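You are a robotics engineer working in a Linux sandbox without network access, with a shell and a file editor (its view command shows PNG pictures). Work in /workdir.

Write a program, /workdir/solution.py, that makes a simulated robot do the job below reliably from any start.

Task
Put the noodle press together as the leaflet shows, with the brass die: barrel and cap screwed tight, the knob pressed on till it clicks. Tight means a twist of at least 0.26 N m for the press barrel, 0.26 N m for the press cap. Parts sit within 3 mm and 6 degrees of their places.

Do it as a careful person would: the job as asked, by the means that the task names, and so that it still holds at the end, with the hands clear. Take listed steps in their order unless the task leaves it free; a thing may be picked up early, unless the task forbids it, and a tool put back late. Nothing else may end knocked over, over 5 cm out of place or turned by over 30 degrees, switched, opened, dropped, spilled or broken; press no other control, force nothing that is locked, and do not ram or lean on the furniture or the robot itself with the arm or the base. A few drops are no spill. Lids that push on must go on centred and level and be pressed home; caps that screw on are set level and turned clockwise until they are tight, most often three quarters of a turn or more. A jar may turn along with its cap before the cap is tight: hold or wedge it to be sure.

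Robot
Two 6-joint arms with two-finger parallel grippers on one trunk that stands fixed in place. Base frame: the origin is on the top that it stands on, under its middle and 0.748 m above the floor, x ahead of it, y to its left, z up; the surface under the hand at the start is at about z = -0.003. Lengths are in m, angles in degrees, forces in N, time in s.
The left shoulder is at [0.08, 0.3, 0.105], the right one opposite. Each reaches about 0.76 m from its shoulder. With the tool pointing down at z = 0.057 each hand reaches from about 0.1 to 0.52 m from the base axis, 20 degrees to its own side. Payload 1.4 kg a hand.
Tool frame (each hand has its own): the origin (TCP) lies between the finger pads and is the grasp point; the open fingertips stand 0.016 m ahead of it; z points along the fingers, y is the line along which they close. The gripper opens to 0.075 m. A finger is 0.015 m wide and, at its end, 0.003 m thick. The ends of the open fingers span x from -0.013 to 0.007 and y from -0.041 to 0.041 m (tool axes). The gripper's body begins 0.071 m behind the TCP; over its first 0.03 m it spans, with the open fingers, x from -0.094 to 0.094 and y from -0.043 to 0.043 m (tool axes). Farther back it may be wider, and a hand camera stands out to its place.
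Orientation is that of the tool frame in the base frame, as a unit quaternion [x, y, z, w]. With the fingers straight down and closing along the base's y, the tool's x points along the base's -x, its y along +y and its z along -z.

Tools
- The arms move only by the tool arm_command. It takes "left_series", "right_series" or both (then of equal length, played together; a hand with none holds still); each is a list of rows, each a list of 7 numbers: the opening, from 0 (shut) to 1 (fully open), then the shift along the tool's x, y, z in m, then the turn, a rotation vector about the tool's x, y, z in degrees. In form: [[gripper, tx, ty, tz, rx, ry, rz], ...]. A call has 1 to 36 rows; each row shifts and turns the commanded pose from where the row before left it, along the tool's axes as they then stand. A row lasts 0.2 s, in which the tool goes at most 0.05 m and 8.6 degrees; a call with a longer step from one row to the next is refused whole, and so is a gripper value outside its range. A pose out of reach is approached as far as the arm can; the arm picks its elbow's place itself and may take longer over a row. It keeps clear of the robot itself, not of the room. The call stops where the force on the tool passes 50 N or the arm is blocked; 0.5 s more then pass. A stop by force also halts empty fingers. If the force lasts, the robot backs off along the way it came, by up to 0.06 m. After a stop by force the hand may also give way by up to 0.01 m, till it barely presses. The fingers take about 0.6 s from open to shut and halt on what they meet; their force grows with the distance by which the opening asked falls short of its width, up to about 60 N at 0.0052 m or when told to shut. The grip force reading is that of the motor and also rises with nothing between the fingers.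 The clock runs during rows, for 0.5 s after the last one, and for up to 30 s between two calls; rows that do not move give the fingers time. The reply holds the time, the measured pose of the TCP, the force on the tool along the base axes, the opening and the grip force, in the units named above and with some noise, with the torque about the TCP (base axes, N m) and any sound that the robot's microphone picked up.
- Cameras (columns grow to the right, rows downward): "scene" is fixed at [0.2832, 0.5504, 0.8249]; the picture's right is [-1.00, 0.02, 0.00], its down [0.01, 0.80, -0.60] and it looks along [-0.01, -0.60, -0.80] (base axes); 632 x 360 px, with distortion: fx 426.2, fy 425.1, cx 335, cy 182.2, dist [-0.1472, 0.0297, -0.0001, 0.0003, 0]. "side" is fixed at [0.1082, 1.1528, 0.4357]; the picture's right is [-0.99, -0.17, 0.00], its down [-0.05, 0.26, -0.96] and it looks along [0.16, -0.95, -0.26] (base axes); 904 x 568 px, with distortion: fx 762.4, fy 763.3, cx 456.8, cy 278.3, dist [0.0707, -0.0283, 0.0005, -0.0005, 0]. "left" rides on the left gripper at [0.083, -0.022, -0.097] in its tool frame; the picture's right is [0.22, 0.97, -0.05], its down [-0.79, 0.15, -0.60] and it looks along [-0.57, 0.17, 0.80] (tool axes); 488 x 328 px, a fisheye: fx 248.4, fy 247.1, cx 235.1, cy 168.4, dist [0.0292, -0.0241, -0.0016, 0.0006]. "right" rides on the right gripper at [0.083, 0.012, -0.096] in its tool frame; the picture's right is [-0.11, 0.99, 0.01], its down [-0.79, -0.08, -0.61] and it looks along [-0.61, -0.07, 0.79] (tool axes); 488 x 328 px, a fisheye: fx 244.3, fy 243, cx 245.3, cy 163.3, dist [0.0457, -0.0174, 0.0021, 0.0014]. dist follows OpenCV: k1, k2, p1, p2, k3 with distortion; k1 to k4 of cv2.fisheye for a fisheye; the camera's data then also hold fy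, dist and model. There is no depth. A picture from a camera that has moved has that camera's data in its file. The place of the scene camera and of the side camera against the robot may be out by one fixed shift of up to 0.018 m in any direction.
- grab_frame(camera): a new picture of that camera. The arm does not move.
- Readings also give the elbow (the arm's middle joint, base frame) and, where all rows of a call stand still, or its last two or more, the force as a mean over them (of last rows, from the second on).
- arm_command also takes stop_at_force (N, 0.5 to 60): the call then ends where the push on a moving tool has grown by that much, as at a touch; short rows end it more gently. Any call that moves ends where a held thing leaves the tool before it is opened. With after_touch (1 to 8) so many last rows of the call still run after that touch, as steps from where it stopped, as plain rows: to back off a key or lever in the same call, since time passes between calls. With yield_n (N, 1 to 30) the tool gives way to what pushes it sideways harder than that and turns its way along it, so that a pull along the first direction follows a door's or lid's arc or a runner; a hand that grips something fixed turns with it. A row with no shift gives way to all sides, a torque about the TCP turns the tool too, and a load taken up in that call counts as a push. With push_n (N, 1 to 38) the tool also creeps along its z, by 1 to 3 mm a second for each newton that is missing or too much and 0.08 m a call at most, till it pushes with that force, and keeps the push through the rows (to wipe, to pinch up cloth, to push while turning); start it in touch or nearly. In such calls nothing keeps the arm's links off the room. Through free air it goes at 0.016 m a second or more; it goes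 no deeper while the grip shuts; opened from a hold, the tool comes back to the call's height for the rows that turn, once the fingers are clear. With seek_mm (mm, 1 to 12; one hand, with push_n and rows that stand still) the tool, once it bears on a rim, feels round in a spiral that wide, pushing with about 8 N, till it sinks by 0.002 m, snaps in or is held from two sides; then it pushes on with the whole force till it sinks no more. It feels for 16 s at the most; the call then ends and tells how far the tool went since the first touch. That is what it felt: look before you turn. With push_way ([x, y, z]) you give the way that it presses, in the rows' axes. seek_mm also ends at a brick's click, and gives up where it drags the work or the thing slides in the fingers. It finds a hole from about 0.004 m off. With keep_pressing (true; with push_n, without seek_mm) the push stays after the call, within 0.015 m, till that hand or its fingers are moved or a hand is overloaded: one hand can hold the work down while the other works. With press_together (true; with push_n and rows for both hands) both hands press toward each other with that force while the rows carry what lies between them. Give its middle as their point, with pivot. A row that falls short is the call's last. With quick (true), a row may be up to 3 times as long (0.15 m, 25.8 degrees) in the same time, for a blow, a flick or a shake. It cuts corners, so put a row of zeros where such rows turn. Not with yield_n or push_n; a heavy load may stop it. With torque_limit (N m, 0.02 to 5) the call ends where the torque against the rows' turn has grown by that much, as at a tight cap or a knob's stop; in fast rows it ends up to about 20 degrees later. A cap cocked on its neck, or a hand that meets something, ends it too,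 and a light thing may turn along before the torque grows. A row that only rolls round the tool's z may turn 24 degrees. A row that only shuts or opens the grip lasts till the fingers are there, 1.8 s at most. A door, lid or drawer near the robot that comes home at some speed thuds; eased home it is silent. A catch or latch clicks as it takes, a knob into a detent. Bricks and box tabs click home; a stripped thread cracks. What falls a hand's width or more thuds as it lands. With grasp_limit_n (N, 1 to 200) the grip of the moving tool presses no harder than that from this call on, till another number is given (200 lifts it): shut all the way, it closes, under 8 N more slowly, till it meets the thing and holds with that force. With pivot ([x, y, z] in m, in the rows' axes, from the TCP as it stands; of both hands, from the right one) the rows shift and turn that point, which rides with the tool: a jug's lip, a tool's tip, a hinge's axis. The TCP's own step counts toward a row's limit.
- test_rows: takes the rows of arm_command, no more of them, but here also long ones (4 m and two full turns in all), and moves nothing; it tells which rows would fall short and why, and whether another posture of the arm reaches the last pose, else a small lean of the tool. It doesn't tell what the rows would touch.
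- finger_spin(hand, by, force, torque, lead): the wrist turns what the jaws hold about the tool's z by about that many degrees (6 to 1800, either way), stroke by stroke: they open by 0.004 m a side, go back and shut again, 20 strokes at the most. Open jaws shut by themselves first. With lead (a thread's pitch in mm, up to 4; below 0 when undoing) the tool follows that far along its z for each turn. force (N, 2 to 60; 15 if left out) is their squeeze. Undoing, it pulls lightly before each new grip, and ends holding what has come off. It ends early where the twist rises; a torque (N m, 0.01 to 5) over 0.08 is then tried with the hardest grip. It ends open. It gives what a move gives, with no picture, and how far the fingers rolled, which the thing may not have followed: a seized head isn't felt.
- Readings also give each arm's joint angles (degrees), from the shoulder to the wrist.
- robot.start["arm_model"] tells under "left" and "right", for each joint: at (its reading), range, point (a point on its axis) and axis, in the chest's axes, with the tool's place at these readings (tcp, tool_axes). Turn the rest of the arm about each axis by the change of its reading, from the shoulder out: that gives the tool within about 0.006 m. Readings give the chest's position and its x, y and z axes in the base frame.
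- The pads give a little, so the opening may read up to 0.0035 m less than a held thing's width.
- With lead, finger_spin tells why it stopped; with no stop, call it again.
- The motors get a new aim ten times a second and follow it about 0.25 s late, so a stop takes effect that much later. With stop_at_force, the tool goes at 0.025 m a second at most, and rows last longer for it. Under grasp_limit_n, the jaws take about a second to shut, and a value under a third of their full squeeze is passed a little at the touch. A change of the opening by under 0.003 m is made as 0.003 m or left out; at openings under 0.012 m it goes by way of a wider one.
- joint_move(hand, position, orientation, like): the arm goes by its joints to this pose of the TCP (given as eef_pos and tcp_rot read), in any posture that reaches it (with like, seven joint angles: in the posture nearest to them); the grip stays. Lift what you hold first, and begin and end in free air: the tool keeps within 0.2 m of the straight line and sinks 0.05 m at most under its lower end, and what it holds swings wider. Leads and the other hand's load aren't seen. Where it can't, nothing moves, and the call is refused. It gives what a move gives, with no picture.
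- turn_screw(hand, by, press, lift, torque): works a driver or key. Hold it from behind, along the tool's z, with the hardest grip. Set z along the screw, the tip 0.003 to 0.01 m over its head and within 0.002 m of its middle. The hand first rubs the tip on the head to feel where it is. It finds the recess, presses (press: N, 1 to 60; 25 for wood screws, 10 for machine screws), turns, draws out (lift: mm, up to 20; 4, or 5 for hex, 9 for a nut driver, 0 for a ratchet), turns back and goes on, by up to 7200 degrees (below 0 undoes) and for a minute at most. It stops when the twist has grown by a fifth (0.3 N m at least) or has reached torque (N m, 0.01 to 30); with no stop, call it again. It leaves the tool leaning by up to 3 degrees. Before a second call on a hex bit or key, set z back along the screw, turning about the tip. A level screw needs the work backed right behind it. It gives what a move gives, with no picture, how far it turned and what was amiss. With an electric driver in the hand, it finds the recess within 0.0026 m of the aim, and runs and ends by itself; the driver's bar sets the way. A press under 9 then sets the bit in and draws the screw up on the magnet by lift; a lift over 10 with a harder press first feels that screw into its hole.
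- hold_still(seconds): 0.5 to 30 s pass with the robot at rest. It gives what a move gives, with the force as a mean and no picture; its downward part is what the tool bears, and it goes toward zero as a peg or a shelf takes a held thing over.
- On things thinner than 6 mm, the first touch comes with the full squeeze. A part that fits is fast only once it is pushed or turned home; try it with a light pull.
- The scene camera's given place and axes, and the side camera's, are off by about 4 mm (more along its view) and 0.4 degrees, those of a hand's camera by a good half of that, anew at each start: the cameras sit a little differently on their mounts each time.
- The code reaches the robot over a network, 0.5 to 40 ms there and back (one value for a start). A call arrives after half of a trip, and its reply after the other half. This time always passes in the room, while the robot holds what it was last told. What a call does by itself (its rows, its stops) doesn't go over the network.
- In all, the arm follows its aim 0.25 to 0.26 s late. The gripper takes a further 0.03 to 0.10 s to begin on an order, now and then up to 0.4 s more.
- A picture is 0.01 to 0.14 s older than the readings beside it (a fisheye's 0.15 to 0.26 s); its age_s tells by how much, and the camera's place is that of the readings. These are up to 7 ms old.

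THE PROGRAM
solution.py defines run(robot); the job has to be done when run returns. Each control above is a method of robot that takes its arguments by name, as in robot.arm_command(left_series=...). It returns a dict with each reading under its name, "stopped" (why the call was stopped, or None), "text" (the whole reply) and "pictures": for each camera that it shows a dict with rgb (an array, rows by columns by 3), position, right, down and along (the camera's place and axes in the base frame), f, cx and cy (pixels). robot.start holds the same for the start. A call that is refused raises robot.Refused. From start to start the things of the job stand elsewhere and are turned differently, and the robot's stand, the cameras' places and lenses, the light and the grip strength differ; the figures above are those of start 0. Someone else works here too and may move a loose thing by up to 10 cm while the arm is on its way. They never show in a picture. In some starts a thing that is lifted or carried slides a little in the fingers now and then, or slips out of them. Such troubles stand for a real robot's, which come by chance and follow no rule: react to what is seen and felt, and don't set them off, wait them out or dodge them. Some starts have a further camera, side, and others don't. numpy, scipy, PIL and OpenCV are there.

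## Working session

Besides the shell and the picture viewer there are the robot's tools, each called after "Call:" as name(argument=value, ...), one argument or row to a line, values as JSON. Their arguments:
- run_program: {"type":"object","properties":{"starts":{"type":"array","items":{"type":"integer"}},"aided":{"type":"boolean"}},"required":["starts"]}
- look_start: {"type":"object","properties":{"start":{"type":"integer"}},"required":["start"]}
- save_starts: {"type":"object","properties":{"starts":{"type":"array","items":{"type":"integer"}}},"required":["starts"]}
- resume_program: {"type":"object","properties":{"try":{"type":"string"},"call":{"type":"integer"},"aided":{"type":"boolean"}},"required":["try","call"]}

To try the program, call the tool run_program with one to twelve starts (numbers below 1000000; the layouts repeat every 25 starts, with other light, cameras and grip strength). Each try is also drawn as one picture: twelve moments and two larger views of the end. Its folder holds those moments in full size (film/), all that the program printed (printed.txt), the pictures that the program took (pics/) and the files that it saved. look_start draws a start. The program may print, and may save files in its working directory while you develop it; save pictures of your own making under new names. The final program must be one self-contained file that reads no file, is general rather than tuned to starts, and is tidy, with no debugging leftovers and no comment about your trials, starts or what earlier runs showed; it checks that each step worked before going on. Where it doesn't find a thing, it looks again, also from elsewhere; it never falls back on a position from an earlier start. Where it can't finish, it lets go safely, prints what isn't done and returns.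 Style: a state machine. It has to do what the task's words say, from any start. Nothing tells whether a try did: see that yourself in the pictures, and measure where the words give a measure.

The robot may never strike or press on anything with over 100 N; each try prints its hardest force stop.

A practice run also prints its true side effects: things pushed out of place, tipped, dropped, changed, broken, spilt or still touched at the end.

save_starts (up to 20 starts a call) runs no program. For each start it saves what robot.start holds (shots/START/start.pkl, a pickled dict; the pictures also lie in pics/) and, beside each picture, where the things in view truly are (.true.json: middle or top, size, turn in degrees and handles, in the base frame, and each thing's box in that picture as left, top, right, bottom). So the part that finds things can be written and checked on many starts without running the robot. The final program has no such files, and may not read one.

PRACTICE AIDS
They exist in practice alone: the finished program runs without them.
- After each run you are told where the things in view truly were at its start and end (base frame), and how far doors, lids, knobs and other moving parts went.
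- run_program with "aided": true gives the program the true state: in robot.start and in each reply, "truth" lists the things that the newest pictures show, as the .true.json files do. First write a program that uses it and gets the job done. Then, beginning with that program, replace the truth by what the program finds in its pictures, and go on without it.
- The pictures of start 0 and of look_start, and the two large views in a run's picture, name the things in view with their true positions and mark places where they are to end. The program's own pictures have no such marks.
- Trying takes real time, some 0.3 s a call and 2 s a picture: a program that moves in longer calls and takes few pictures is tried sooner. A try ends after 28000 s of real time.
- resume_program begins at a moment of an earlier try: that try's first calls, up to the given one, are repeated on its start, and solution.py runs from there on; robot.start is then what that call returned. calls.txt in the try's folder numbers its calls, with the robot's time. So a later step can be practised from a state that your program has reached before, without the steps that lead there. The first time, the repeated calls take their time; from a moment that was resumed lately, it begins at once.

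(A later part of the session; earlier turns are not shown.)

Call:
run_program(
  starts=[0,6,7,13],
  aided=true,
)

```text
start 0: the program ran to its end; ended at 1052 s after 917 calls; force stops 0; side effects: none; picture: runs/015_start0/film.png
truly, at the start (base frame, m): press stand middle [0.387, 0.027, 0.044], turned -3.0 degrees; brass die middle [0.268, 0.261, 0.005], turned -5.0 degrees; press piston middle [0.384, -0.203, 0.064], turned 63.0 degrees; press barrel middle [0.404, 0.291, 0.046], turned -70.0 degrees; press cap middle [0.218, -0.188, 0.011], turned 75.0 degrees; wooden knob middle [0.287, -0.322, 0.02], turned 139.0 degrees; blue tray middle [0.361, 0.317, 0.003], turned -95.0 degrees; blue tray middle [0.327, -0.284, 0.003], turned -92.0 degrees; star die middle [0.294, 0.363, 0.005], turned 175.0 degrees; noodle press leaflet middle [0.64, 0.081, 0.13], turned -96.0 degrees
truly, at the end (base frame, m): press stand middle [0.387, 0.025, 0.044], turned -3.0 degrees; brass die middle [0.388, 0.025, 0.091], turned -64.0 degrees; press piston middle [0.387, 0.025, 0.157], turned 79.0 degrees; press barrel middle [0.387, 0.025, 0.127], turned -177.0 degrees; press cap middle [0.387, 0.025, 0.172], turned 40.0 degrees; wooden knob middle [0.387, 0.025, 0.225], turned -140.0 degrees; star die middle [0.294, 0.363, 0.005], turned 175.0 degrees; blue tray middle [0.327, -0.284, 0.003], turned -92.0 degrees; blue tray middle [0.361, 0.317, 0.003], turned -95.0 degrees
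The press is together.

start 6: the program ran to its end; ended at 1023 s after 869 calls; force stops 0; side effects: none; picture: runs/015_start6/film.png
truly, at the start (base frame, m): press stand middle [0.299, 0.289, 0.043], turned -167.0 degrees; brass die middle [0.152, 0.498, 0.005], turned -75.0 degrees; press piston middle [0.338, 0.071, 0.063], turned -161.0 degrees; press barrel middle [0.261, 0.568, 0.046], turned -35.0 degrees; press cap middle [0.181, 0.106, 0.011], turned -89.0 degrees; wooden knob middle [0.25, 0.082, 0.019], turned 154.0 degrees; noodle press leaflet middle [0.525, 0.338, 0.13], turned -84.0 degrees; blue tray middle [0.26, 0.005, 0.003], turned -85.0 degrees; blue tray middle [0.219, 0.588, 0.003], turned -91.0 degrees; star die middle [0.149, 0.629, 0.005], turned 179.0 degrees
truly, at the end (base frame, m): press stand middle [0.293, 0.294, 0.043], turned -173.0 degrees; brass die middle [0.294, 0.294, 0.089], turned 180.0 degrees; press piston middle [0.293, 0.294, 0.155], turned -128.0 degrees; press barrel middle [0.293, 0.294, 0.125], turned -154.0 degrees; press cap middle [0.293, 0.294, 0.17], turned -123.0 degrees; wooden knob middle [0.293, 0.294, 0.222], turned -157.0 degrees; blue tray middle [0.218, 0.588, 0.003], turned -91.0 degrees; star die middle [0.149, 0.629, 0.005], turned 179.0 degrees; noodle press leaflet middle [0.525, 0.338, 0.13], turned -84.0 degrees
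TAKE: the die has slipped out of the fingers
CARRY: the cap has slipped out of the fingers
The press is together.

start 7: the program ran to its end; ended at 980 s after 851 calls; force stops 0; side effects: none; picture: runs/015_start7/film.png
truly, at the start (base frame, m): press stand middle [0.333, 0.165, 0.044], turned -87.0 degrees; brass die middle [0.267, 0.37, 0.003], turned -95.0 degrees; press piston middle [0.402, -0.181, 0.065], turned 72.0 degrees; press barrel middle [0.366, 0.421, 0.046], turned 151.0 degrees; press cap middle [0.325, -0.133, 0.009], turned 105.0 degrees; wooden knob middle [0.239, -0.213, 0.018], turned 47.0 degrees; blue tray middle [0.325, -0.211, 0.001], turned -95.0 degrees; blue tray middle [0.3, 0.443, 0.001], turned -84.0 degrees; noodle press leaflet middle [0.607, 0.116, 0.128], turned -89.0 degrees; star die middle [0.227, 0.476, 0.003], turned -174.0 degrees
truly, at the end (base frame, m): press stand middle [0.334, 0.163, 0.044], turned -87.0 degrees; brass die middle [0.335, 0.162, 0.093], turned -166.0 degrees; press piston middle [0.335, 0.162, 0.163], turned 98.0 degrees; press barrel middle [0.334, 0.163, 0.131], turned 48.0 degrees; press cap middle [0.334, 0.163, 0.179], turned 82.0 degrees; wooden knob middle [0.335, 0.162, 0.234], turned 90.0 degrees; star die middle [0.227, 0.476, 0.003], turned -174.0 degrees; blue tray middle [0.3, 0.443, 0.001], turned -84.0 degrees; blue tray middle [0.325, -0.211, 0.001], turned -95.0 degrees
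TAKE: the die is not where it was
The press is together.

start 13: the program ran to its end; ended at 988 s after 837 calls; force stops 0; side effects: none; picture: runs/015_start13/film.png
truly, at the start (base frame, m): press stand middle [0.359, 0.097, 0.047], turned 109.0 degrees; brass die middle [0.212, 0.323, 0.007], turned 33.0 degrees; press piston middle [0.387, -0.175, 0.067], turned 94.0 degrees; press barrel middle [0.362, 0.345, 0.049], turned -81.0 degrees; press cap middle [0.338, -0.107, 0.013], turned 118.0 degrees; wooden knob middle [0.222, -0.182, 0.022], turned -87.0 degrees; blue tray middle [0.322, -0.217, 0.005], turned -93.0 degrees; blue tray middle [0.289, 0.386, 0.005], turned -93.0 degrees; star die middle [0.221, 0.429, 0.007], turned 177.0 degrees; noodle press leaflet middle [0.606, 0.099, 0.131], turned -87.0 degrees
truly, at the end (base frame, m): press stand middle [0.359, 0.1, 0.047], turned 107.0 degrees; brass die middle [0.359, 0.1, 0.095], turned -91.0 degrees; press piston middle [0.359, 0.1, 0.163], turned 114.0 degrees; press barrel middle [0.359, 0.1, 0.132], turned -107.0 degrees; press cap middle [0.359, 0.1, 0.179], turned 145.0 degrees; wooden knob middle [0.359, 0.1, 0.233], turned -49.0 degrees; star die middle [0.221, 0.429, 0.007], turned 177.0 degrees; blue tray middle [0.289, 0.386, 0.005], turned -93.0 degrees; blue tray middle [0.322, -0.217, 0.005], turned -93.0 degrees
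The press is together.
```

```bash
cd /workdir; for r in runs/015_*; do echo $r; grep -E '^!!|STOP|HEARD|find|lower' $r/trace.txt | grep -v 'lower False \[.*\] miss \[ *-\?[01]\.[0-9]* *-\?[01]\.[0-9]* *-\?[01]\.' | tail -n +7| cut -c1-150; done
```

```text
runs/015_start0
   lower True [ 0.3 -0.2 97.3 -0.3  0.4] miss [-0.3  0.  -9.9  0.4  0.3  0.1] [ 3.  -1.6  7.9]
!! check die 0.8022059223792989 0.7125 0.0910241809853625 [ 0.01  0.08 -0.98 -0.03 -0.51  0.  ]
   lower True [-0.2  0.1 92.3  0.   0.2] miss [ 0.2 -0.3 -9.   0.2 -0.   0.3] [ 4.7 -2.9  6.2]
!! check barrel 0.8927679981403185 1.0 0.09273160774894522 [ 0.85  1.24  0.43  0.24 -0.21 -0.  ]
!! check barrel 0.8636340924308126 1.0 0.08602236009901262 [ 0.14  1.07 -6.28 -0.07 -0.08  0.  ]
   lower False [  -9.2 -235.4    4.     0.    -0. ] miss [ 0.4 -0.1  6.  -1.1 -0.4 -0.3] [ 5.8 -8.1  2.2]
   lower False [ -0.6  -0.  164.3  -0.5   1. ] miss [ 0.3 -1.5 -3.2  1.   0.5 -0.1] [ 5.  -5.   2.3]
   lower False [-0.2 -0.2 98.7 -0.6  1.1] miss [ 0.  -1.5 -4.5  1.1  0.6 -0. ] [ 2.8 -2.4  5.8]
!! check piston 0.769982321723458 0.33774834437086093 0.09839620160403324 [-0.26  0.16 -1.6   0.   -0.45  0.  ]
   lower False [ -1.2  -0.6 175.   -0.7   0.6] miss [ 0.2  0.8 -5.   0.6  0.7  0. ] [ 3.9 -2.9  4.7]
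!! check cap 0.7860067971422097 0.9578947368421052 0.17531950212606168 [-0.34  0.03 -0.38 -0.91 -0.04  0.  ]
!! check cap 0.8397007591928157 0.9583333333333334 0.16901235430196412 [-0.22  0.35 -6.69 -0.55 -0.22  0.  ]
   lower True [  0.9   2.2 228.8  -0.9  -0.8] miss [ -0.9  -1.7 -19.1  -0.8   0.9  -0.4] [3.  3.8 5.4]
   lower True [  2.1   2.6 228.5   0.2  -0. ] miss [ -1.6  -1.4 -18.9  -0.   -0.2  -0.1] [3.4 3.3 6.7]
   lower True [ -0.5  -0.7 227.5  -0.4  -0.6] miss [ -0.9   0.1 -17.9  -0.6   0.4  -0. ] [2.7 3.7 6.5]
   lower True [ -0.4   2.8 228.7  -0.8  -1.1] miss [ -0.7  -0.9 -19.   -1.1   0.8  -0.2] [4.4 3.2 6.6]
   lower True [  1.8  -0.  228.4  -0.8  -0.8] miss [ -0.7  -0.4 -18.7  -0.8   0.8  -0.1] [2.7 3.2 8. ]
   lower True [  2.8   3.4 228.9  -0.9  -0.8] miss [ -0.5  -0.6 -19.2  -0.8   0.9  -0.1] [3.1 3.1 6.6]
   lower True [ -1.4  -1.7 216.2  -0.9  -0.8] miss [-0.6  0.1 -6.9 -0.8  0.9  0. ] [3.1 2.1 8.3]
   HEARD snap [-1.7 -0.4 10.2]
!! check knob 0.9420421185934301 1.0 0.21473278138929786 [-0.03  0.49 -1.27 -0.71 -0.31 -0.  ]
!! The press is together.
runs/015_start13
   lower True [ 0.  -0.1 92.8 -0.1 -0.2] miss [ 0.   0.2 -5.8 -0.2  0.1  0.2] [ 4.3 -1.5  6.8]
!! check die 0.6148929500798187 0.7272727272727273 0.09159386267786891 [ 0.    0.15 -0.41 -0.48 -0.99 -0.  ]
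   lower True [ 0.7 -0.3 96.8 -0.3  0.2] miss [ -0.5   0.1 -13.7   0.2   0.3   0.1] [ 3.4 -1.5  7.1]
   lower True [ 1.6 -0.8 96.7  0.5 -0.3] miss [ -0.8   0.2 -13.7  -0.3  -0.5   0.1] [ 3.6 -1.3  6.2]
   lower True [-1.8  2.3 92.2  0.7 -0.4] miss [-0.  -1.1 -9.1 -0.4 -0.7 -0. ] [0.7 0.  4.7]
!! check barrel 0.9187501847761322 1.0 0.09193701755176614 [ 0.48  1.15 -0.36  0.15 -0.15 -0.  ]
!! check barrel 0.9280792458120141 1.0 0.08616565295220083 [-0.1   1.11 -6.13 -0.39 -0.03 -0.  ]
   lower True [  0.3  -2.  101.5  -0.6   0.8] miss [-1.   0.9 -7.4  0.8  0.6  0.6] [-2.6  0.9  9.9]
!! check piston 0.8140900698040596 0.3422818791946309 0.0992359460231245 [-0.22  0.07 -0.76  0.13 -0.11 -0.  ]
   lower False [ -0.3  -0.9 174.8  -1.2   0.8] miss [-0.8  1.2 -4.9  0.8  1.2 -0. ] [ 3.3 -3.8  4.6]
!! check cap 0.7097202223938418 0.9583333333333334 0.17465764307195067 [-0.15  0.08 -1.04 -0.6   0.39  0.  ]
!! check cap 0.7426948684827953 0.9587628865979382 0.1692416001015739 [ 0.12  0.56 -6.46 -0.35 -0.01  0.  ]
   lower True [ -1.3   0.7 225.5  -0.1   0.1] miss [  0.9  -1.2 -16.4   0.1   0.1  -0.2] [-0.1  1.4 10.8]
   lower True [  2.6  -1.7 228.5  -1.1   0.6] miss [ -1.3   0.3 -19.4   0.6   1.1  -0.1] [0.8 0.1 8.3]
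   lower True [ -1.3   0.3 215.9  -0.2  -0. ] miss [-0.5  0.4 -6.9 -0.   0.2 -0.1] [ 1.9 -0.7  7.6]
   HEARD snap [ 1.3  1.2 14.3]
!! check knob 0.93660997832852 1.0 0.21456428496016633 [ 0.12  0.38 -1.44  0.38  0.07 -0.  ]
!! The press is together.
runs/015_start6
   STOP stopped in row 5 (left hand): the held thing left the tool; the commanded pose is now the measured one at [0.16 0.49 0.05]
!! TAKE: the die has slipped out of the fingers
   find die True 3 last pic 19 [160.8 498.4   3.5]
   lower True [-0.   0.5 92.6  0.1 -0.2] miss [ 0.  -0.5 -5.3 -0.2 -0.1  0.6] [ 1.3 -0.3  6.5]
!! check die 0.8060676496309462 0.7142857142857143 0.09089802615390795 [-0.25 -0.25 -1.1   0.73  0.2   0.  ]
   lower True [-0.3  0.2 93.2 -0.1  0.1] miss [ 0.4 -0.2 -9.7  0.1  0.1  0.1] [ 2.2 -0.6  6. ]
!! check barrel 0.8909177148966724 1.0 0.09214898909909496 [-0.92  0.92 -0.15  0.52  0.42  0.  ]
!! check barrel 0.9055677532870308 1.0 0.08597167027635737 [-0.86  0.08 -6.33  0.1  -0.    0.  ]
   lower False [ 2.9 -0.7 99.9 -1.8  0.4] miss [-0.3 -0.6 -5.5  0.4  1.8 -0.1] [-0.1 -0.4  7.6]
!! check piston 0.6773765574347405 0.3380281690140845 0.09869811687306879 [-0.09 -0.15 -1.3   0.28 -0.05  0.  ]
   STOP stopped in row 6 (left hand): the held thing left the tool; the commanded pose is now the measured one at [0.17 0.11 0.14]
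!! CARRY: the cap has slipped out of the fingers
   find cap True 3 last pic 63 [182.8  95.3   2.4]
   lower True [  0.7  -0.8 174.2  -1.3   0. ] miss [-1.   0.2 -4.1  0.   1.3  0.2] [-2.5  0.2 14.1]
!! check cap 0.814063597936133 0.9591836734693877 0.17492199412625603 [-0.09 -0.5  -0.78  0.   -0.28 -0.  ]
!! check cap 0.6289596654552266 0.9117647058823529 0.16885273899525105 [-0.18  0.28 -6.85 -0.2  -0.37  0.  ]
   lower True [  0.3  -1.3 216.7  -0.8   0.1] miss [-0.9  0.2 -7.3  0.1  0.8 -0.2] [-2.  -0.6  9.5]
   HEARD snap [-0.4  0.6 23.3]
!! check knob 0.9449410355420788 1.0 0.21458348353672582 [-0.26  0.18 -1.42  0.22  0.14  0.  ]
!! The press is together.
runs/015_start7
!! TAKE: the die is not where it was
   find die True 3 last pic 18 [323.9 355.   -0.2]
   lower True [ 0.7  0.2 94.9 -0.1 -0. ] miss [-0.7 -0.2 -8.  -0.   0.1  0.1] [-0.7 -0.7  7. ]
!! check die 0.8059944468829592 0.676056338028169 0.09071401827431762 [-0.07 -0.28 -1.29  1.18  0.5  -0.  ]
   lower True [ 0.9 -0.  96.5 -0.4  0.1] miss [ -0.5  -0.1 -13.6   0.1   0.4   0.4] [ 2.6 -0.3  7.8]
   lower True [ 1.2 -1.2 96.7  0.1 -0. ] miss [  0.    0.5 -13.9  -0.   -0.1   0.4] [3.7 0.  6.5]
   lower True [-1.1  0.6 92.4  0.   0.2] miss [-0.2 -0.1 -9.6  0.2 -0.  -0.2] [0.4 0.4 8.8]
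!! check barrel 0.9218577732311746 1.0 0.09214025082746526 [-1.15  0.55 -0.16  0.3   0.56 -0.  ]
!! check barrel 0.8985161867266639 1.0 0.08597554050935405 [-1.08  0.02 -6.33  0.09  0.15  0.  ]
   lower False [ 1.  -1.9 99.2 -0.5  0.8] miss [-1.   0.3 -5.2  0.8  0.5  0.3] [-2.1  0.7  8.5]
!! check piston 0.8402219894536002 0.3380281690140845 0.09893603197656183 [-0.01 -0.04 -1.07  0.12  0.27  0.  ]
   lower True [ -0.4  -0.7 174.6  -1.2   0.6] miss [-0.2  0.6 -4.8  0.6  1.2 -0.6] [ 0.1  0.7 10. ]
!! check cap 0.8012915438329069 0.9662921348314607 0.17495857044375107 [-0.1  -0.27 -0.74 -0.14 -0.46  0.  ]
!! check cap 0.7237708793654705 0.9655172413793104 0.16892488116232965 [-0.19  0.04 -6.78 -0.01 -0.3  -0.  ]
   lower True [ -1.   -0.4 215.8  -0.5   0.6] miss [ 0.5  0.4 -6.8  0.6  0.5  0.2] [-2.1  0.2 11.3]
   HEARD snap [-0.2 -0.1 13.3]
!! check knob 0.9622867720820141 1.0 0.2148999658715932 [-0.21  0.1  -1.1   0.05 -0.11  0.  ]
!! The press is together.
```

```bash
cd /workdir; for r in runs/015_start0 runs/015_start6; do echo $r; grep -E 'stroke' $r/trace.txt | cut -c10-170; done
```

```text
runs/015_start0
 h 92.5 ([0.387, 0.027], [0.088, 0.178], -108.0, 0) 8 5 5 6 9 10 9 7 | F 9 8 1 9 2 2 3 1
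 h 92.0 ([0.387, 0.027], [0.087, 0.178], 154.0, 0) 3 7 4 9 13 9 10 7 | F 8 9 8 8 2 1 -0 5
 h 91.5 ([0.387, 0.027], [0.087, 0.177], 55.0, 0) 9 6 10 9 9 8 10 6 | F 8 7 7 4 6 -0 1 1
 h 91.0 ([0.387, 0.027], [0.086, 0.177], -43.0, 0) 8 5 10 7 12 9 11 11 | F 8 5 8 10 1 2 2 -0
 h 90.5 ([0.387, 0.027], [0.086, 0.176], -140.0, 0) 10 7 11 6 11 11 11 7 | F 8 7 9 8 0 -1 -0 0
 h 90.0 ([0.387, 0.027], [0.085, 0.176], 120.0, 0) 7 9 5 11 11 7 7 9 | F 9 9 10 3 7 3 2 3
 h 89.3 ([0.387, 0.026], [0.085, 0.175], 20.0, 0) 7 3 6 8 6 7 7 9 | F 9 10 9 10 1 9 10 3
 h 88.8 ([0.387, 0.026], [0.084, 0.175], -79.0, 0) 7 7 7 12 8 8 9 7 | F 10 2 10 9 2 1 2 2
 h 88.4 ([0.387, 0.026], [0.083, 0.174], -176.0, 0) 10 9 6 5 6 9 8 8 | F 11 11 12 12 10 5 6 5
 h 87.8 ([0.387, 0.025], [0.083, 0.174], 85.0, 0) 3 7 11 11 9 8 12 9 | F 11 8 11 12 4 3 3 5
 h 87.2 ([0.388, 0.025], [0.082, 0.173], -12.0, 0) 6 9 8 7 5 11 12 12 | F 8 8 4 10 7 2 3 1
 h 86.8 ([0.388, 0.025], [0.082, 0.173], -112.0, 0) 7 9 6 23 22 | F 9 8 5 9 8
 h 86.4 ([0.388, 0.024], [0.082, 0.172], -161.0, 0) 24 24 26 27 32 34 42 18 54 56 | F 20 19 18 20 15 20 14 14 16 17
 h 175.4 ([0.387, 0.025], [0.169, 0.188], 108.0, 0) 11 12 8 9 5 11 15 10 13 | F 8 9 8 7 7 3 4 3 2
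 h 174.4 ([0.387, 0.025], [0.168, 0.188], 6.0, 0) 10 11 10 10 11 11 10 11 11 | F 7 8 8 7 4 4 3 4 3
 h 174.0 ([0.387, 0.025], [0.168, 0.187], -96.0, 0) 12 9 12 7 14 7 12 14 14 | F 8 9 10 8 3 3 3 4 4
 h 173.2 ([0.387, 0.024], [0.167, 0.187], 157.0, 0) 14 12 9 9 7 12 11 13 12 | F 8 7 8 9 2 -0 3 1 2
 h 172.8 ([0.387, 0.024], [0.166, 0.186], 49.0, 0) 10 12 7 10 11 10 16 11 15 | F 10 9 10 8 3 3 4 4 5
 h 172.1 ([0.387, 0.024], [0.166, 0.186], -59.0, 0) 14 10 12 13 11 10 16 20 11 10 | F 7 8 9 8 4 4 4 4 3 5
 h 171.7 ([0.387, 0.024], [0.165, 0.185], -169.0, 0) 12 8 8 8 10 10 12 12 13 | F 7 7 7 7 4 0 1 0 1
 h 171.1 ([0.387, 0.024], [0.165, 0.185], 83.0, 0) 12 7 8 7 12 13 11 15 16 | F 9 10 8 9 5 3 6 4 3
 h 170.4 ([0.387, 0.024], [0.164, 0.184], -24.0, 0) 9 11 7 8 8 14 13 13 12 | F 8 8 7 9 -0 1 1 3 2
 h 169.9 ([0.387, 0.024], [0.164, 0.183], -132.0, 0) 12 11 9 11 6 12 10 9 12 | F 7 9 8 9 10 5 5 5 3
 h 169.4 ([0.387, 0.024], [0.163, 0.183], 119.0, 0) 11 11 12 12 22 20 35 38 | F 7 6 7 8 9 9 2 2
 h 169.0 ([0.387, 0.025], [0.163, 0.182], 48.0, 0) 26 31 39 36 55 54 | F 16 14 15 16 16 15
runs/015_start6
 h 92.2 ([0.299, 0.289], [0.086, 0.175], -83.0, 0) 9 13 11 8 9 8 12 11 12 8 | F 8 7 9 8 7 5 7 4 5 2
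 h 91.7 ([0.299, 0.289], [0.085, 0.175], 158.0, 0) 10 12 11 12 7 12 6 8 13 9 | F 7 8 10 10 5 9 7 8 8 9
 h 91.1 ([0.299, 0.289], [0.085, 0.174], 42.0, 0) 13 10 8 9 9 10 9 10 11 8 | F 9 9 12 8 9 5 7 7 9 10
 h 90.6 ([0.299, 0.289], [0.084, 0.174], -76.0, 0) 9 9 8 9 14 6 9 10 9 7 | F 9 15 10 9 10 8 6 6 8 8
 h 90.1 ([0.299, 0.289], [0.084, 0.173], 169.0, 0) 10 12 8 9 7 11 5 12 8 11 | F 9 8 9 10 8 5 7 8 3 5
 h 89.5 ([0.299, 0.289], [0.083, 0.172], 51.0, 0) 14 10 9 11 12 10 7 9 13 10 | F 6 6 10 7 4 3 7 4 6 2
 h 88.8 ([0.299, 0.289], [0.082, 0.172], -67.0, 0) 4 10 14 6 12 7 7 10 9 9 | F 9 9 6 9 5 9 6 4 4 2
 h 88.2 ([0.298, 0.29], [0.082, 0.171], 172.0, 0) 8 8 10 10 11 11 10 9 9 10 | F 7 8 12 12 7 6 8 5 2 2
 h 87.6 ([0.299, 0.29], [0.081, 0.171], 55.0, 0) 12 5 16 9 13 10 12 7 11 12 | F 12 10 11 11 7 9 8 10 5 8
 h 87.0 ([0.299, 0.29], [0.081, 0.17], -62.0, 0) 9 7 12 10 12 28 29 | F 14 15 14 13 10 9 11
 h 86.4 ([0.299, 0.29], [0.08, 0.17], -132.0, 0) 31 32 38 39 46 46 57 54 | F 20 17 16 17 16 17 13 15
 h 175.3 ([0.298, 0.29], [0.166, 0.185], -54.0, 0) 10 12 9 7 11 7 9 12 8 | F 6 8 9 5 7 -0 -0 -1 1
 h 174.8 ([0.298, 0.29], [0.165, 0.185], -162.0, 0) 9 7 9 10 13 11 14 10 4 | F 12 11 8 11 12 6 4 8 6
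 h 174.0 ([0.298, 0.29], [0.165, 0.184], 88.0, 0) 10 10 7 12 11 7 11 9 13 | F 8 10 11 12 11 12 9 6 7
 h 173.3 ([0.298, 0.29], [0.164, 0.184], -19.0, 0) 12 12 10 6 12 9 11 8 8 | F 10 9 9 8 6 6 5 7 6
 h 172.7 ([0.298, 0.29], [0.164, 0.183], -128.0, 0) 9 7 8 9 12 7 7 8 9 | F 4 7 6 5 3 3 2 0 4
 h 172.0 ([0.296, 0.292], [0.163, 0.183], 123.0, 0) 10 10 11 8 10 6 9 5 7 | F 8 7 6 8 8 4 2 5 1
 h 171.4 ([0.296, 0.292], [0.163, 0.182], 14.0, 0) 12 10 9 8 5 9 8 8 13 | F 8 10 9 9 6 6 5 6 4
 h 170.7 ([0.296, 0.292], [0.162, 0.182], -94.0, 0) 11 7 12 11 10 1 7 10 12 | F 10 12 14 11 13 10 8 6 2
 h 170.1 ([0.296, 0.292], [0.161, 0.181], 156.0, 0) 9 9 12 8 7 11 11 9 6 | F 6 6 9 7 4 4 1 3 2
 h 169.5 ([0.293, 0.294], [0.161, 0.18], 47.0, 0) 7 7 11 10 8 8 11 8 4 | F 8 12 11 10 11 4 5 1 4
 h 168.9 ([0.293, 0.294], [0.16, 0.18], -61.0, 0) 11 11 13 18 34 33 | F 11 9 12 10 11 11
 h 168.9 ([0.293, 0.294], [0.16, 0.18], -119.0, 0) 31 33 31 60 64 | F 16 17 15 13 12
```

Call:
run_program(
  starts=[1,2,3,4,5,8,9,11,12,14,15,16],
  aided=true,
)

```text
start 1: the program did not end by itself; ended at 39 s after 31 calls; force stops 0; side effects: none; picture: runs/016_start1/film.png
truly, at the start (base frame, m): press stand middle [0.278, 0.363, 0.044], turned -136.0 degrees; brass die middle [0.102, 0.607, 0.003], turned -102.0 degrees; press piston middle [0.34, 0.071, 0.065], turned -12.0 degrees; press barrel middle [0.23, 0.653, 0.046], turned -175.0 degrees; press cap middle [0.265, 0.075, 0.009], turned 155.0 degrees; wooden knob middle [0.182, 0.109, 0.018], turned -172.0 degrees; noodle press leaflet middle [0.511, 0.393, 0.127], turned -81.0 degrees; blue tray middle [0.267, 0.041, 0.001], turned -90.0 degrees
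truly, at the end (base frame, m): press stand middle [0.278, 0.363, 0.044], turned -136.0 degrees; brass die middle [0.102, 0.607, 0.003], turned -102.0 degrees; press piston middle [0.34, 0.071, 0.065], turned -12.0 degrees; press barrel middle [0.23, 0.653, 0.046], turned -175.0 degrees; press cap middle [0.265, 0.075, 0.009], turned 155.0 degrees; wooden knob middle [0.182, 0.109, 0.018], turned -172.0 degrees; blue tray middle [0.171, 0.678, 0.001], turned -84.0 degrees; star die middle [0.097, 0.711, 0.003], turned -174.0 degrees; noodle press leaflet middle [0.511, 0.393, 0.127], turned -81.0 degrees

start 2: the program did not end by itself; ended at 43 s after 31 calls; force stops 0; side effects: none; picture: runs/016_start2/film.png
truly, at the start (base frame, m): press stand middle [0.354, -0.299, 0.046], turned 145.0 degrees; brass die middle [0.211, 0.011, 0.007], turned -149.0 degrees; press piston middle [0.326, -0.514, 0.066], turned -89.0 degrees; press barrel middle [0.336, 0.014, 0.048], turned 92.0 degrees; press cap middle [0.194, -0.445, 0.013], turned 54.0 degrees; wooden knob middle [0.209, -0.624, 0.021], turned 153.0 degrees; blue tray middle [0.254, -0.543, 0.005], turned -98.0 degrees; star die middle [0.247, 0.126, 0.007], turned 165.0 degrees; blue tray middle [0.305, 0.069, 0.005], turned -105.0 degrees; noodle press leaflet middle [0.561, -0.333, 0.132], turned -99.0 degrees
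truly, at the end (base frame, m): press stand middle [0.354, -0.299, 0.046], turned 145.0 degrees; brass die middle [0.211, 0.011, 0.007], turned -149.0 degrees; press piston middle [0.326, -0.514, 0.066], turned -89.0 degrees; press barrel middle [0.336, 0.014, 0.048], turned 92.0 degrees; press cap middle [0.194, -0.445, 0.013], turned 54.0 degrees; wooden knob middle [0.209, -0.624, 0.021], turned 153.0 degrees; blue tray middle [0.254, -0.543, 0.005], turned -98.0 degrees; star die middle [0.247, 0.126, 0.007], turned 165.0 degrees; noodle press leaflet middle [0.561, -0.333, 0.132], turned -99.0 degrees

start 3: the program did not end by itself; ended at 38 s after 31 calls; force stops 0; side effects: none; picture: runs/016_start3/film.png
truly, at the start (base frame, m): press stand middle [0.364, 0.054, 0.048], turned -44.0 degrees; brass die middle [0.253, 0.327, 0.006], turned 132.0 degrees; press piston middle [0.371, -0.205, 0.069], turned 10.0 degrees; press barrel middle [0.387, 0.372, 0.05], turned -115.0 degrees; press cap middle [0.208, -0.157, 0.013], turned 145.0 degrees; wooden knob middle [0.232, -0.274, 0.022], turned -125.0 degrees; blue tray middle [0.307, -0.249, 0.004], turned -89.0 degrees; blue tray middle [0.34, 0.405, 0.004], turned -101.0 degrees; star die middle [0.279, 0.458, 0.006], turned 169.0 degrees; noodle press leaflet middle [0.638, 0.023, 0.131], turned -92.0 degrees
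truly, at the end (base frame, m): press stand middle [0.364, 0.054, 0.048], turned -44.0 degrees; brass die middle [0.253, 0.327, 0.006], turned 132.0 degrees; press piston middle [0.371, -0.205, 0.069], turned 10.0 degrees; press barrel middle [0.387, 0.372, 0.05], turned -115.0 degrees; press cap middle [0.208, -0.157, 0.013], turned 145.0 degrees; wooden knob middle [0.232, -0.274, 0.022], turned -125.0 degrees; star die middle [0.279, 0.458, 0.006], turned 169.0 degrees; blue tray middle [0.34, 0.405, 0.004], turned -101.0 degrees; blue tray middle [0.307, -0.249, 0.004], turned -89.0 degrees

start 4: the program did not end by itself; ended at 39 s after 31 calls; force stops 0; side effects: none; picture: runs/016_start4/film.png
truly, at the start (base frame, m): press stand middle [0.394, 0.096, 0.041], turned 3.0 degrees; brass die middle [0.223, 0.334, 0.001], turned -108.0 degrees; press piston middle [0.433, -0.076, 0.061], turned -137.0 degrees; press barrel middle [0.328, 0.389, 0.043], turned 3.0 degrees; press cap middle [0.302, -0.085, 0.007], turned 107.0 degrees; wooden knob middle [0.346, -0.252, 0.016], turned -94.0 degrees; blue tray middle [0.389, -0.161, -0.001], turned -80.0 degrees; blue tray middle [0.277, 0.436, -0.001], turned -82.0 degrees; noodle press leaflet middle [0.605, 0.176, 0.125], turned -80.0 degrees; star die middle [0.202, 0.465, 0.001], turned -172.0 degrees
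truly, at the end (base frame, m): press stand middle [0.394, 0.096, 0.041], turned 3.0 degrees; brass die middle [0.223, 0.334, 0.001], turned -108.0 degrees; press piston middle [0.433, -0.076, 0.061], turned -137.0 degrees; press barrel middle [0.328, 0.389, 0.043], turned 3.0 degrees; press cap middle [0.302, -0.085, 0.007], turned 107.0 degrees; wooden knob middle [0.346, -0.252, 0.016], turned -94.0 degrees; star die middle [0.202, 0.465, 0.001], turned -172.0 degrees; blue tray middle [0.277, 0.436, -0.001], turned -82.0 degrees; blue tray middle [0.389, -0.161, -0.001], turned -80.0 degrees

start 5: the program ran to its end; ended at 966 s after 809 calls; force stops 0; side effects: none; picture: runs/016_start5/film.png
truly, at the start (base frame, m): press stand middle [0.411, 0.09, 0.044], turned 85.0 degrees; brass die middle [0.25, 0.311, 0.005], turned -169.0 degrees; press piston middle [0.36, -0.181, 0.064], turned -137.0 degrees; press barrel middle [0.367, 0.359, 0.046], turned 6.0 degrees; press cap middle [0.202, -0.157, 0.011], turned 67.0 degrees; wooden knob middle [0.303, -0.297, 0.02], turned 46.0 degrees; blue tray middle [0.313, -0.225, 0.003], turned -93.0 degrees; blue tray middle [0.324, 0.38, 0.003], turned -91.0 degrees; star die middle [0.255, 0.422, 0.005], turned 179.0 degrees; noodle press leaflet middle [0.637, 0.05, 0.13], turned -94.0 degrees
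truly, at the end (base frame, m): press stand middle [0.415, 0.084, 0.044], turned 83.0 degrees; brass die middle [0.415, 0.085, 0.09], turned 123.0 degrees; press piston middle [0.416, 0.084, 0.156], turned -111.0 degrees; press barrel middle [0.415, 0.084, 0.126], turned -61.0 degrees; press cap middle [0.415, 0.084, 0.172], turned 82.0 degrees; wooden knob middle [0.416, 0.084, 0.224], turned 83.0 degrees; star die middle [0.255, 0.422, 0.005], turned 179.0 degrees; blue tray middle [0.324, 0.38, 0.003], turned -91.0 degrees; blue tray middle [0.313, -0.225, 0.003], turned -93.0 degrees
TAKE: the left hand cannot reach its goal
The press is together.

start 8: the program ran to its end; ended at 1035 s after 874 calls; force stops 0; side effects: none; picture: runs/016_start8/film.png
truly, at the start (base frame, m): press stand middle [0.354, 0.289, 0.041], turned -90.0 degrees; brass die middle [0.329, 0.529, 0.0], turned -123.0 degrees; press piston middle [0.33, -0.037, 0.061], turned -85.0 degrees; press barrel middle [0.427, 0.561, 0.043], turned -44.0 degrees; press cap middle [0.125, -0.096, 0.007], turned -135.0 degrees; wooden knob middle [0.241, 0.025, 0.015], turned 162.0 degrees; star die middle [0.337, 0.659, 0.0], turned 164.0 degrees; blue tray middle [0.393, 0.601, -0.002], turned -106.0 degrees; blue tray middle [0.251, -0.046, -0.002], turned -109.0 degrees
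truly, at the end (base frame, m): press stand middle [0.359, 0.288, 0.041], turned -93.0 degrees; brass die middle [0.359, 0.288, 0.089], turned -160.0 degrees; press piston middle [0.359, 0.288, 0.157], turned -31.0 degrees; press barrel middle [0.359, 0.288, 0.126], turned -112.0 degrees; press cap middle [0.359, 0.288, 0.173], turned -50.0 degrees; wooden knob middle [0.359, 0.288, 0.228], turned -146.0 degrees; star die middle [0.337, 0.659, 0.0], turned 164.0 degrees; blue tray middle [0.393, 0.601, -0.002], turned -106.0 degrees
TAKE: the die is not where it was
TAKE: the fingers have missed the die
CARRY: the piston has slipped out of the fingers
The press is together.

start 9: the program ran to its end; ended at 1043 s after 893 calls; force stops 0; side effects: none; picture: runs/016_start9/film.png
truly, at the start (base frame, m): press stand middle [0.434, 0.226, 0.047], turned -30.0 degrees; brass die middle [0.387, 0.48, 0.005], turned -19.0 degrees; press piston middle [0.401, 0.061, 0.067], turned 101.0 degrees; press barrel middle [0.484, 0.499, 0.049], turned -103.0 degrees; press cap middle [0.274, 0.059, 0.012], turned 19.0 degrees; wooden knob middle [0.337, -0.055, 0.02], turned -137.0 degrees; star die middle [0.379, 0.593, 0.005], turned 166.0 degrees; blue tray middle [0.438, 0.537, 0.003], turned -104.0 degrees; blue tray middle [0.323, -0.018, 0.003], turned -96.0 degrees
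truly, at the end (base frame, m): press stand middle [0.434, 0.226, 0.047], turned -30.0 degrees; brass die middle [0.435, 0.226, 0.095], turned -42.0 degrees; press piston middle [0.435, 0.226, 0.165], turned 124.0 degrees; press barrel middle [0.434, 0.226, 0.133], turned 98.0 degrees; press cap middle [0.434, 0.226, 0.181], turned -79.0 degrees; wooden knob middle [0.435, 0.226, 0.236], turned -94.0 degrees; star die middle [0.379, 0.593, 0.005], turned 166.0 degrees; blue tray middle [0.438, 0.537, 0.003], turned -104.0 degrees
CARRY: the die has slipped out of the fingers
The press is together.

start 11: the program did not end by itself; ended at 39 s after 31 calls; force stops 0; side effects: none; picture: runs/016_start11/film.png
truly, at the start (base frame, m): press stand middle [0.344, 0.086, 0.041], turned 159.0 degrees; brass die middle [0.245, 0.308, 0.0], turned -123.0 degrees; press piston middle [0.402, -0.126, 0.061], turned -40.0 degrees; press barrel middle [0.364, 0.31, 0.043], turned 21.0 degrees; press cap middle [0.299, -0.182, 0.006], turned 150.0 degrees; wooden knob middle [0.301, -0.284, 0.015], turned 25.0 degrees; blue tray middle [0.311, 0.365, -0.002], turned -85.0 degrees; blue tray middle [0.332, -0.198, -0.002], turned -88.0 degrees; star die middle [0.238, 0.399, 0.0], turned -175.0 degrees; noodle press leaflet middle [0.602, 0.091, 0.124], turned -90.0 degrees
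truly, at the end (base frame, m): press stand middle [0.344, 0.086, 0.041], turned 159.0 degrees; brass die middle [0.245, 0.308, 0.0], turned -123.0 degrees; press piston middle [0.402, -0.126, 0.061], turned -40.0 degrees; press barrel middle [0.364, 0.31, 0.043], turned 21.0 degrees; press cap middle [0.299, -0.182, 0.006], turned 150.0 degrees; wooden knob middle [0.301, -0.284, 0.015], turned 25.0 degrees; star die middle [0.238, 0.399, 0.0], turned -175.0 degrees; blue tray middle [0.311, 0.365, -0.002], turned -85.0 degrees; blue tray middle [0.332, -0.198, -0.002], turned -88.0 degrees

start 12: the program did not end by itself; ended at 41 s after 31 calls; force stops 0; side effects: none; picture: runs/016_start12/film.png
truly, at the start (base frame, m): press stand middle [0.458, 0.22, 0.042], turned 78.0 degrees; brass die middle [0.388, 0.551, 0.002], turned -94.0 degrees; press piston middle [0.409, -0.029, 0.062], turned 103.0 degrees; press barrel middle [0.514, 0.543, 0.044], turned 136.0 degrees; press cap middle [0.334, 0.055, 0.008], turned -13.0 degrees; wooden knob middle [0.239, -0.029, 0.017], turned -74.0 degrees; star die middle [0.403, 0.633, 0.002], turned 167.0 degrees; blue tray middle [0.331, -0.053, 0.0], turned -102.0 degrees; blue tray middle [0.462, 0.578, 0.0], turned -103.0 degrees
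truly, at the end (base frame, m): press stand middle [0.458, 0.22, 0.042], turned 78.0 degrees; brass die middle [0.388, 0.551, 0.002], turned -94.0 degrees; press piston middle [0.409, -0.029, 0.062], turned 103.0 degrees; press barrel middle [0.514, 0.543, 0.044], turned 136.0 degrees; press cap middle [0.334, 0.055, 0.008], turned -13.0 degrees; wooden knob middle [0.239, -0.029, 0.017], turned -74.0 degrees; star die middle [0.403, 0.633, 0.002], turned 167.0 degrees; blue tray middle [0.462, 0.578, 0.0], turned -103.0 degrees

start 14: the program ran to its end; ended at 941 s after 828 calls; force stops 0; side effects: none; picture: runs/016_start14/film.png
truly, at the start (base frame, m): press stand middle [0.39, 0.01, 0.045], turned 97.0 degrees; brass die middle [0.248, 0.254, 0.004], turned 69.0 degrees; press piston middle [0.382, -0.245, 0.065], turned 92.0 degrees; press barrel middle [0.374, 0.272, 0.047], turned -177.0 degrees; press cap middle [0.277, -0.197, 0.01], turned 83.0 degrees; wooden knob middle [0.183, -0.277, 0.019], turned -88.0 degrees; blue tray middle [0.316, 0.333, 0.002], turned -99.0 degrees; blue tray middle [0.309, -0.294, 0.002], turned -91.0 degrees; star die middle [0.254, 0.384, 0.004], turned 171.0 degrees; noodle press leaflet middle [0.6, 0.012, 0.129], turned -91.0 degrees
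truly, at the end (base frame, m): press stand middle [0.389, 0.011, 0.045], turned 98.0 degrees; brass die middle [0.389, 0.01, 0.093], turned -3.0 degrees; press piston middle [0.389, 0.011, 0.162], turned 110.0 degrees; press barrel middle [0.389, 0.011, 0.131], turned -24.0 degrees; press cap middle [0.389, 0.011, 0.178], turned -77.0 degrees; wooden knob middle [0.389, 0.011, 0.233], turned -8.0 degrees; star die middle [0.254, 0.384, 0.004], turned 171.0 degrees; blue tray middle [0.316, 0.333, 0.002], turned -99.0 degrees; blue tray middle [0.309, -0.294, 0.002], turned -91.0 degrees
The press is together.

start 15: the program ran to its end; ended at 1152 s after 914 calls; force stops 0; side effects: none; picture: runs/016_start15/film.png
truly, at the start (base frame, m): press stand middle [0.304, 0.377, 0.037], turned -81.0 degrees; brass die middle [0.117, 0.608, -0.002], turned -108.0 degrees; press piston middle [0.342, 0.15, 0.057], turned -42.0 degrees; press barrel middle [0.253, 0.663, 0.039], turned -7.0 degrees; press cap middle [0.177, -0.008, 0.005], turned -7.0 degrees; wooden knob middle [0.182, 0.095, 0.013], turned 128.0 degrees; noodle press leaflet middle [0.554, 0.435, 0.123], turned -80.0 degrees; blue tray middle [0.292, 0.049, -0.003], turned -62.0 degrees
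truly, at the end (base frame, m): press stand middle [0.303, 0.379, 0.037], turned -87.0 degrees; brass die middle [0.302, 0.379, 0.083], turned -177.0 degrees; press piston middle [0.303, 0.379, 0.149], turned 2.0 degrees; press barrel middle [0.303, 0.379, 0.119], turned -113.0 degrees; press cap middle [0.303, 0.379, 0.164], turned 28.0 degrees; wooden knob middle [0.444, 0.194, 0.009], turned 112.0 degrees; blue tray middle [0.196, 0.687, -0.003], turned -85.0 degrees; star die middle [0.123, 0.721, -0.002], turned -175.0 degrees; noodle press leaflet middle [0.554, 0.435, 0.123], turned -80.0 degrees
TAKE: the fingers have missed the cap
TAKE: the fingers have missed the cap
CARRY: the cap has slipped out of the fingers
TAKE: the knob is not where it was
The knob is nowhere to be seen.
Not done: knob.

start 16: the program ran to its end; ended at 1120 s after 986 calls; force stops 0; side effects: none; picture: runs/016_start16/film.png
truly, at the start (base frame, m): press stand middle [0.401, 0.049, 0.049], turned -106.0 degrees; brass die middle [0.311, 0.341, 0.008], turned 103.0 degrees; press piston middle [0.383, -0.176, 0.07], turned -106.0 degrees; press barrel middle [0.435, 0.311, 0.051], turned 74.0 degrees; press cap middle [0.251, -0.149, 0.014], turned -38.0 degrees; wooden knob middle [0.201, -0.296, 0.023], turned -37.0 degrees; blue tray middle [0.389, 0.383, 0.006], turned -98.0 degrees; blue tray middle [0.316, -0.255, 0.006], turned -92.0 degrees; star die middle [0.325, 0.432, 0.008], turned 172.0 degrees; noodle press leaflet middle [0.64, 0.013, 0.132], turned -95.0 degrees
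truly, at the end (base frame, m): press stand middle [0.401, 0.049, 0.049], turned -106.0 degrees; brass die middle [0.401, 0.049, 0.098], turned 41.0 degrees; press piston middle [0.402, 0.049, 0.168], turned -87.0 degrees; press barrel middle [0.401, 0.049, 0.136], turned -43.0 degrees; press cap middle [0.401, 0.049, 0.184], turned -83.0 degrees; wooden knob middle [0.402, 0.049, 0.24], turned 34.0 degrees; star die middle [0.325, 0.432, 0.008], turned 172.0 degrees; blue tray middle [0.389, 0.383, 0.006], turned -98.0 degrees; blue tray middle [0.316, -0.254, 0.006], turned -92.0 degrees
CARRY: the cap has slipped out of the fingers
TAKE: the left hand cannot reach its goal
The press is together.
```

```bash
cd /workdir; ls -la runs/016_start1; cat runs/016_start1/printed.txt; for s in 1 2 3 4 11 12; do tail -1 runs/016_start$s/trace.txt; done; free -m; cat /sys/fs/cgroup/memory.max /sys/fs/cgroup/memory.events 2>/dev/null; df -h . | tail -1; du -sh runs; dmesg 2>/dev/null | tail -5
```

```text
total 1440
drwxr-xr-x  4 agent agent    4096 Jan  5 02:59 .
drwxr-xr-x 44 agent agent    4096 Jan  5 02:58 ..
-rw-r--r--  1 agent agent     651 Jan  1  1970 calls.txt
drwxr-xr-x  2 agent agent    4096 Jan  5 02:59 film
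-rw-r--r--  1 agent agent 1371978 Jan  1  1970 film.png
drwxr-xr-x  2 agent agent    4096 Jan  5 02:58 pics
-rw-r--r--  1 agent agent       0 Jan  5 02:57 printed.txt
-rw-r--r--  1 agent agent   76463 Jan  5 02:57 solution.py
-rw-r--r--  1 agent agent     207 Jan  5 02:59 trace.txt
   find piston True 14 last pic 13 [337.   68.6   2. ]
   find stand True 14 last pic 13 [ 352.2 -308.4   -0.2]
   find cap True 14 last pic 13 [ 205.  -155.3    7.1]
   find barrel True 14 last pic 13 [328.9 383.9   1.2]
   find piston True 14 last pic 13 [ 401.5 -125.9    1.9]
   find stand True 14 last pic 13 [466.8 214.3  -0.7]
               total        used        free      shared  buff/cache   available
Mem:            3983         359        3361          13         490        3624
Swap:              0           0           0
/dev/vda        252G  3.3G   78G   4% /
1.7G	runs
```

```bash
cd /workdir; for s in 5 8 9 14 15 16; do r=runs/016_start$s; echo $r; grep -E '^!! [A-Z]|STOP|HEARD|find.*(False| 3 last)' $r/trace.txt | cut -c1-150 | sed 's/; the commanded pose is now the measured one//'; awk '/^== /{st=$2" "$3} /lower True/{c[st]++} END{for(k in c) printf "%s:%d ",k,c[k]; print ""}' $r/trace.txt; done
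```

```text
runs/016_start5
!! TAKE: the left hand cannot reach its goal
   HEARD snap [-1.3 -0.6 16.5]
!! The press is together.
INSERT ['die']:1 INSERT ['knob']:1 INSERT ['barrel']:1 
runs/016_start8
!! TAKE: the die is not where it was
   find die True 3 last pic 18 [426.6 479.9   0.3]
!! TAKE: the fingers have missed the die
   STOP stopped in row 4 (left hand): the held thing left the tool at [ 0.33 -0.05  0.2 ]
!! CARRY: the piston has slipped out of the fingers
   find piston True 3 last pic 58 [327.  -43.1  -0.5]
   HEARD snap [-1.5 -0.4 19.5]
!! The press is together.
INSERT ['die']:1 TAKE ['die']:2 INSERT ['knob']:1 INSERT ['barrel']:1 INSERT ['piston']:1 
runs/016_start9
   STOP stopped in row 6 (left hand): the held thing left the tool at [0.38 0.47 0.13]
!! CARRY: the die has slipped out of the fingers
   find die True 3 last pic 20 [387.2 491.8   2.8]
   HEARD snap [-1.6  0.6 17.5]
!! The press is together.
INSERT ['die']:1 INSERT ['knob']:3 INSERT ['barrel']:1 INSERT ['piston']:1 
runs/016_start14
   HEARD snap [-0.3  0.1  7.3]
!! The press is together.
INSERT ['cap']:2 INSERT ['die']:1 INSERT ['knob']:3 INSERT ['barrel']:2 
runs/016_start15
!! TAKE: the fingers have missed the cap
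!! TAKE: the fingers have missed the cap
   HEARD thud [2.5 0.1 2.4]
!! CARRY: the cap has slipped out of the fingers
   find cap False 3 last pic 63 
!! TAKE: the knob is not where it was
   find knob False 3 last pic 102 
   find knob False 14 last pic 116 
   find knob False 18 last pic 134 
!! The knob is nowhere to be seen.
!! Not done: knob.
INSERT ['die']:1 INSERT ['barrel']:1 INSERT ['piston']:1 
runs/016_start16
   STOP stopped in row 6 (left hand): the held thing left the tool at [ 0.2  -0.2   0.16]
!! CARRY: the cap has slipped out of the fingers
!! TAKE: the left hand cannot reach its goal
   HEARD snap [ 3.5 -2.5 20.2]
!! The press is together.
TAKE ['knob']:1 INSERT ['cap']:5 INSERT ['die']:1 INSERT ['knob']:3 INSERT ['barrel']:1 INSERT ['piston']:1 
```

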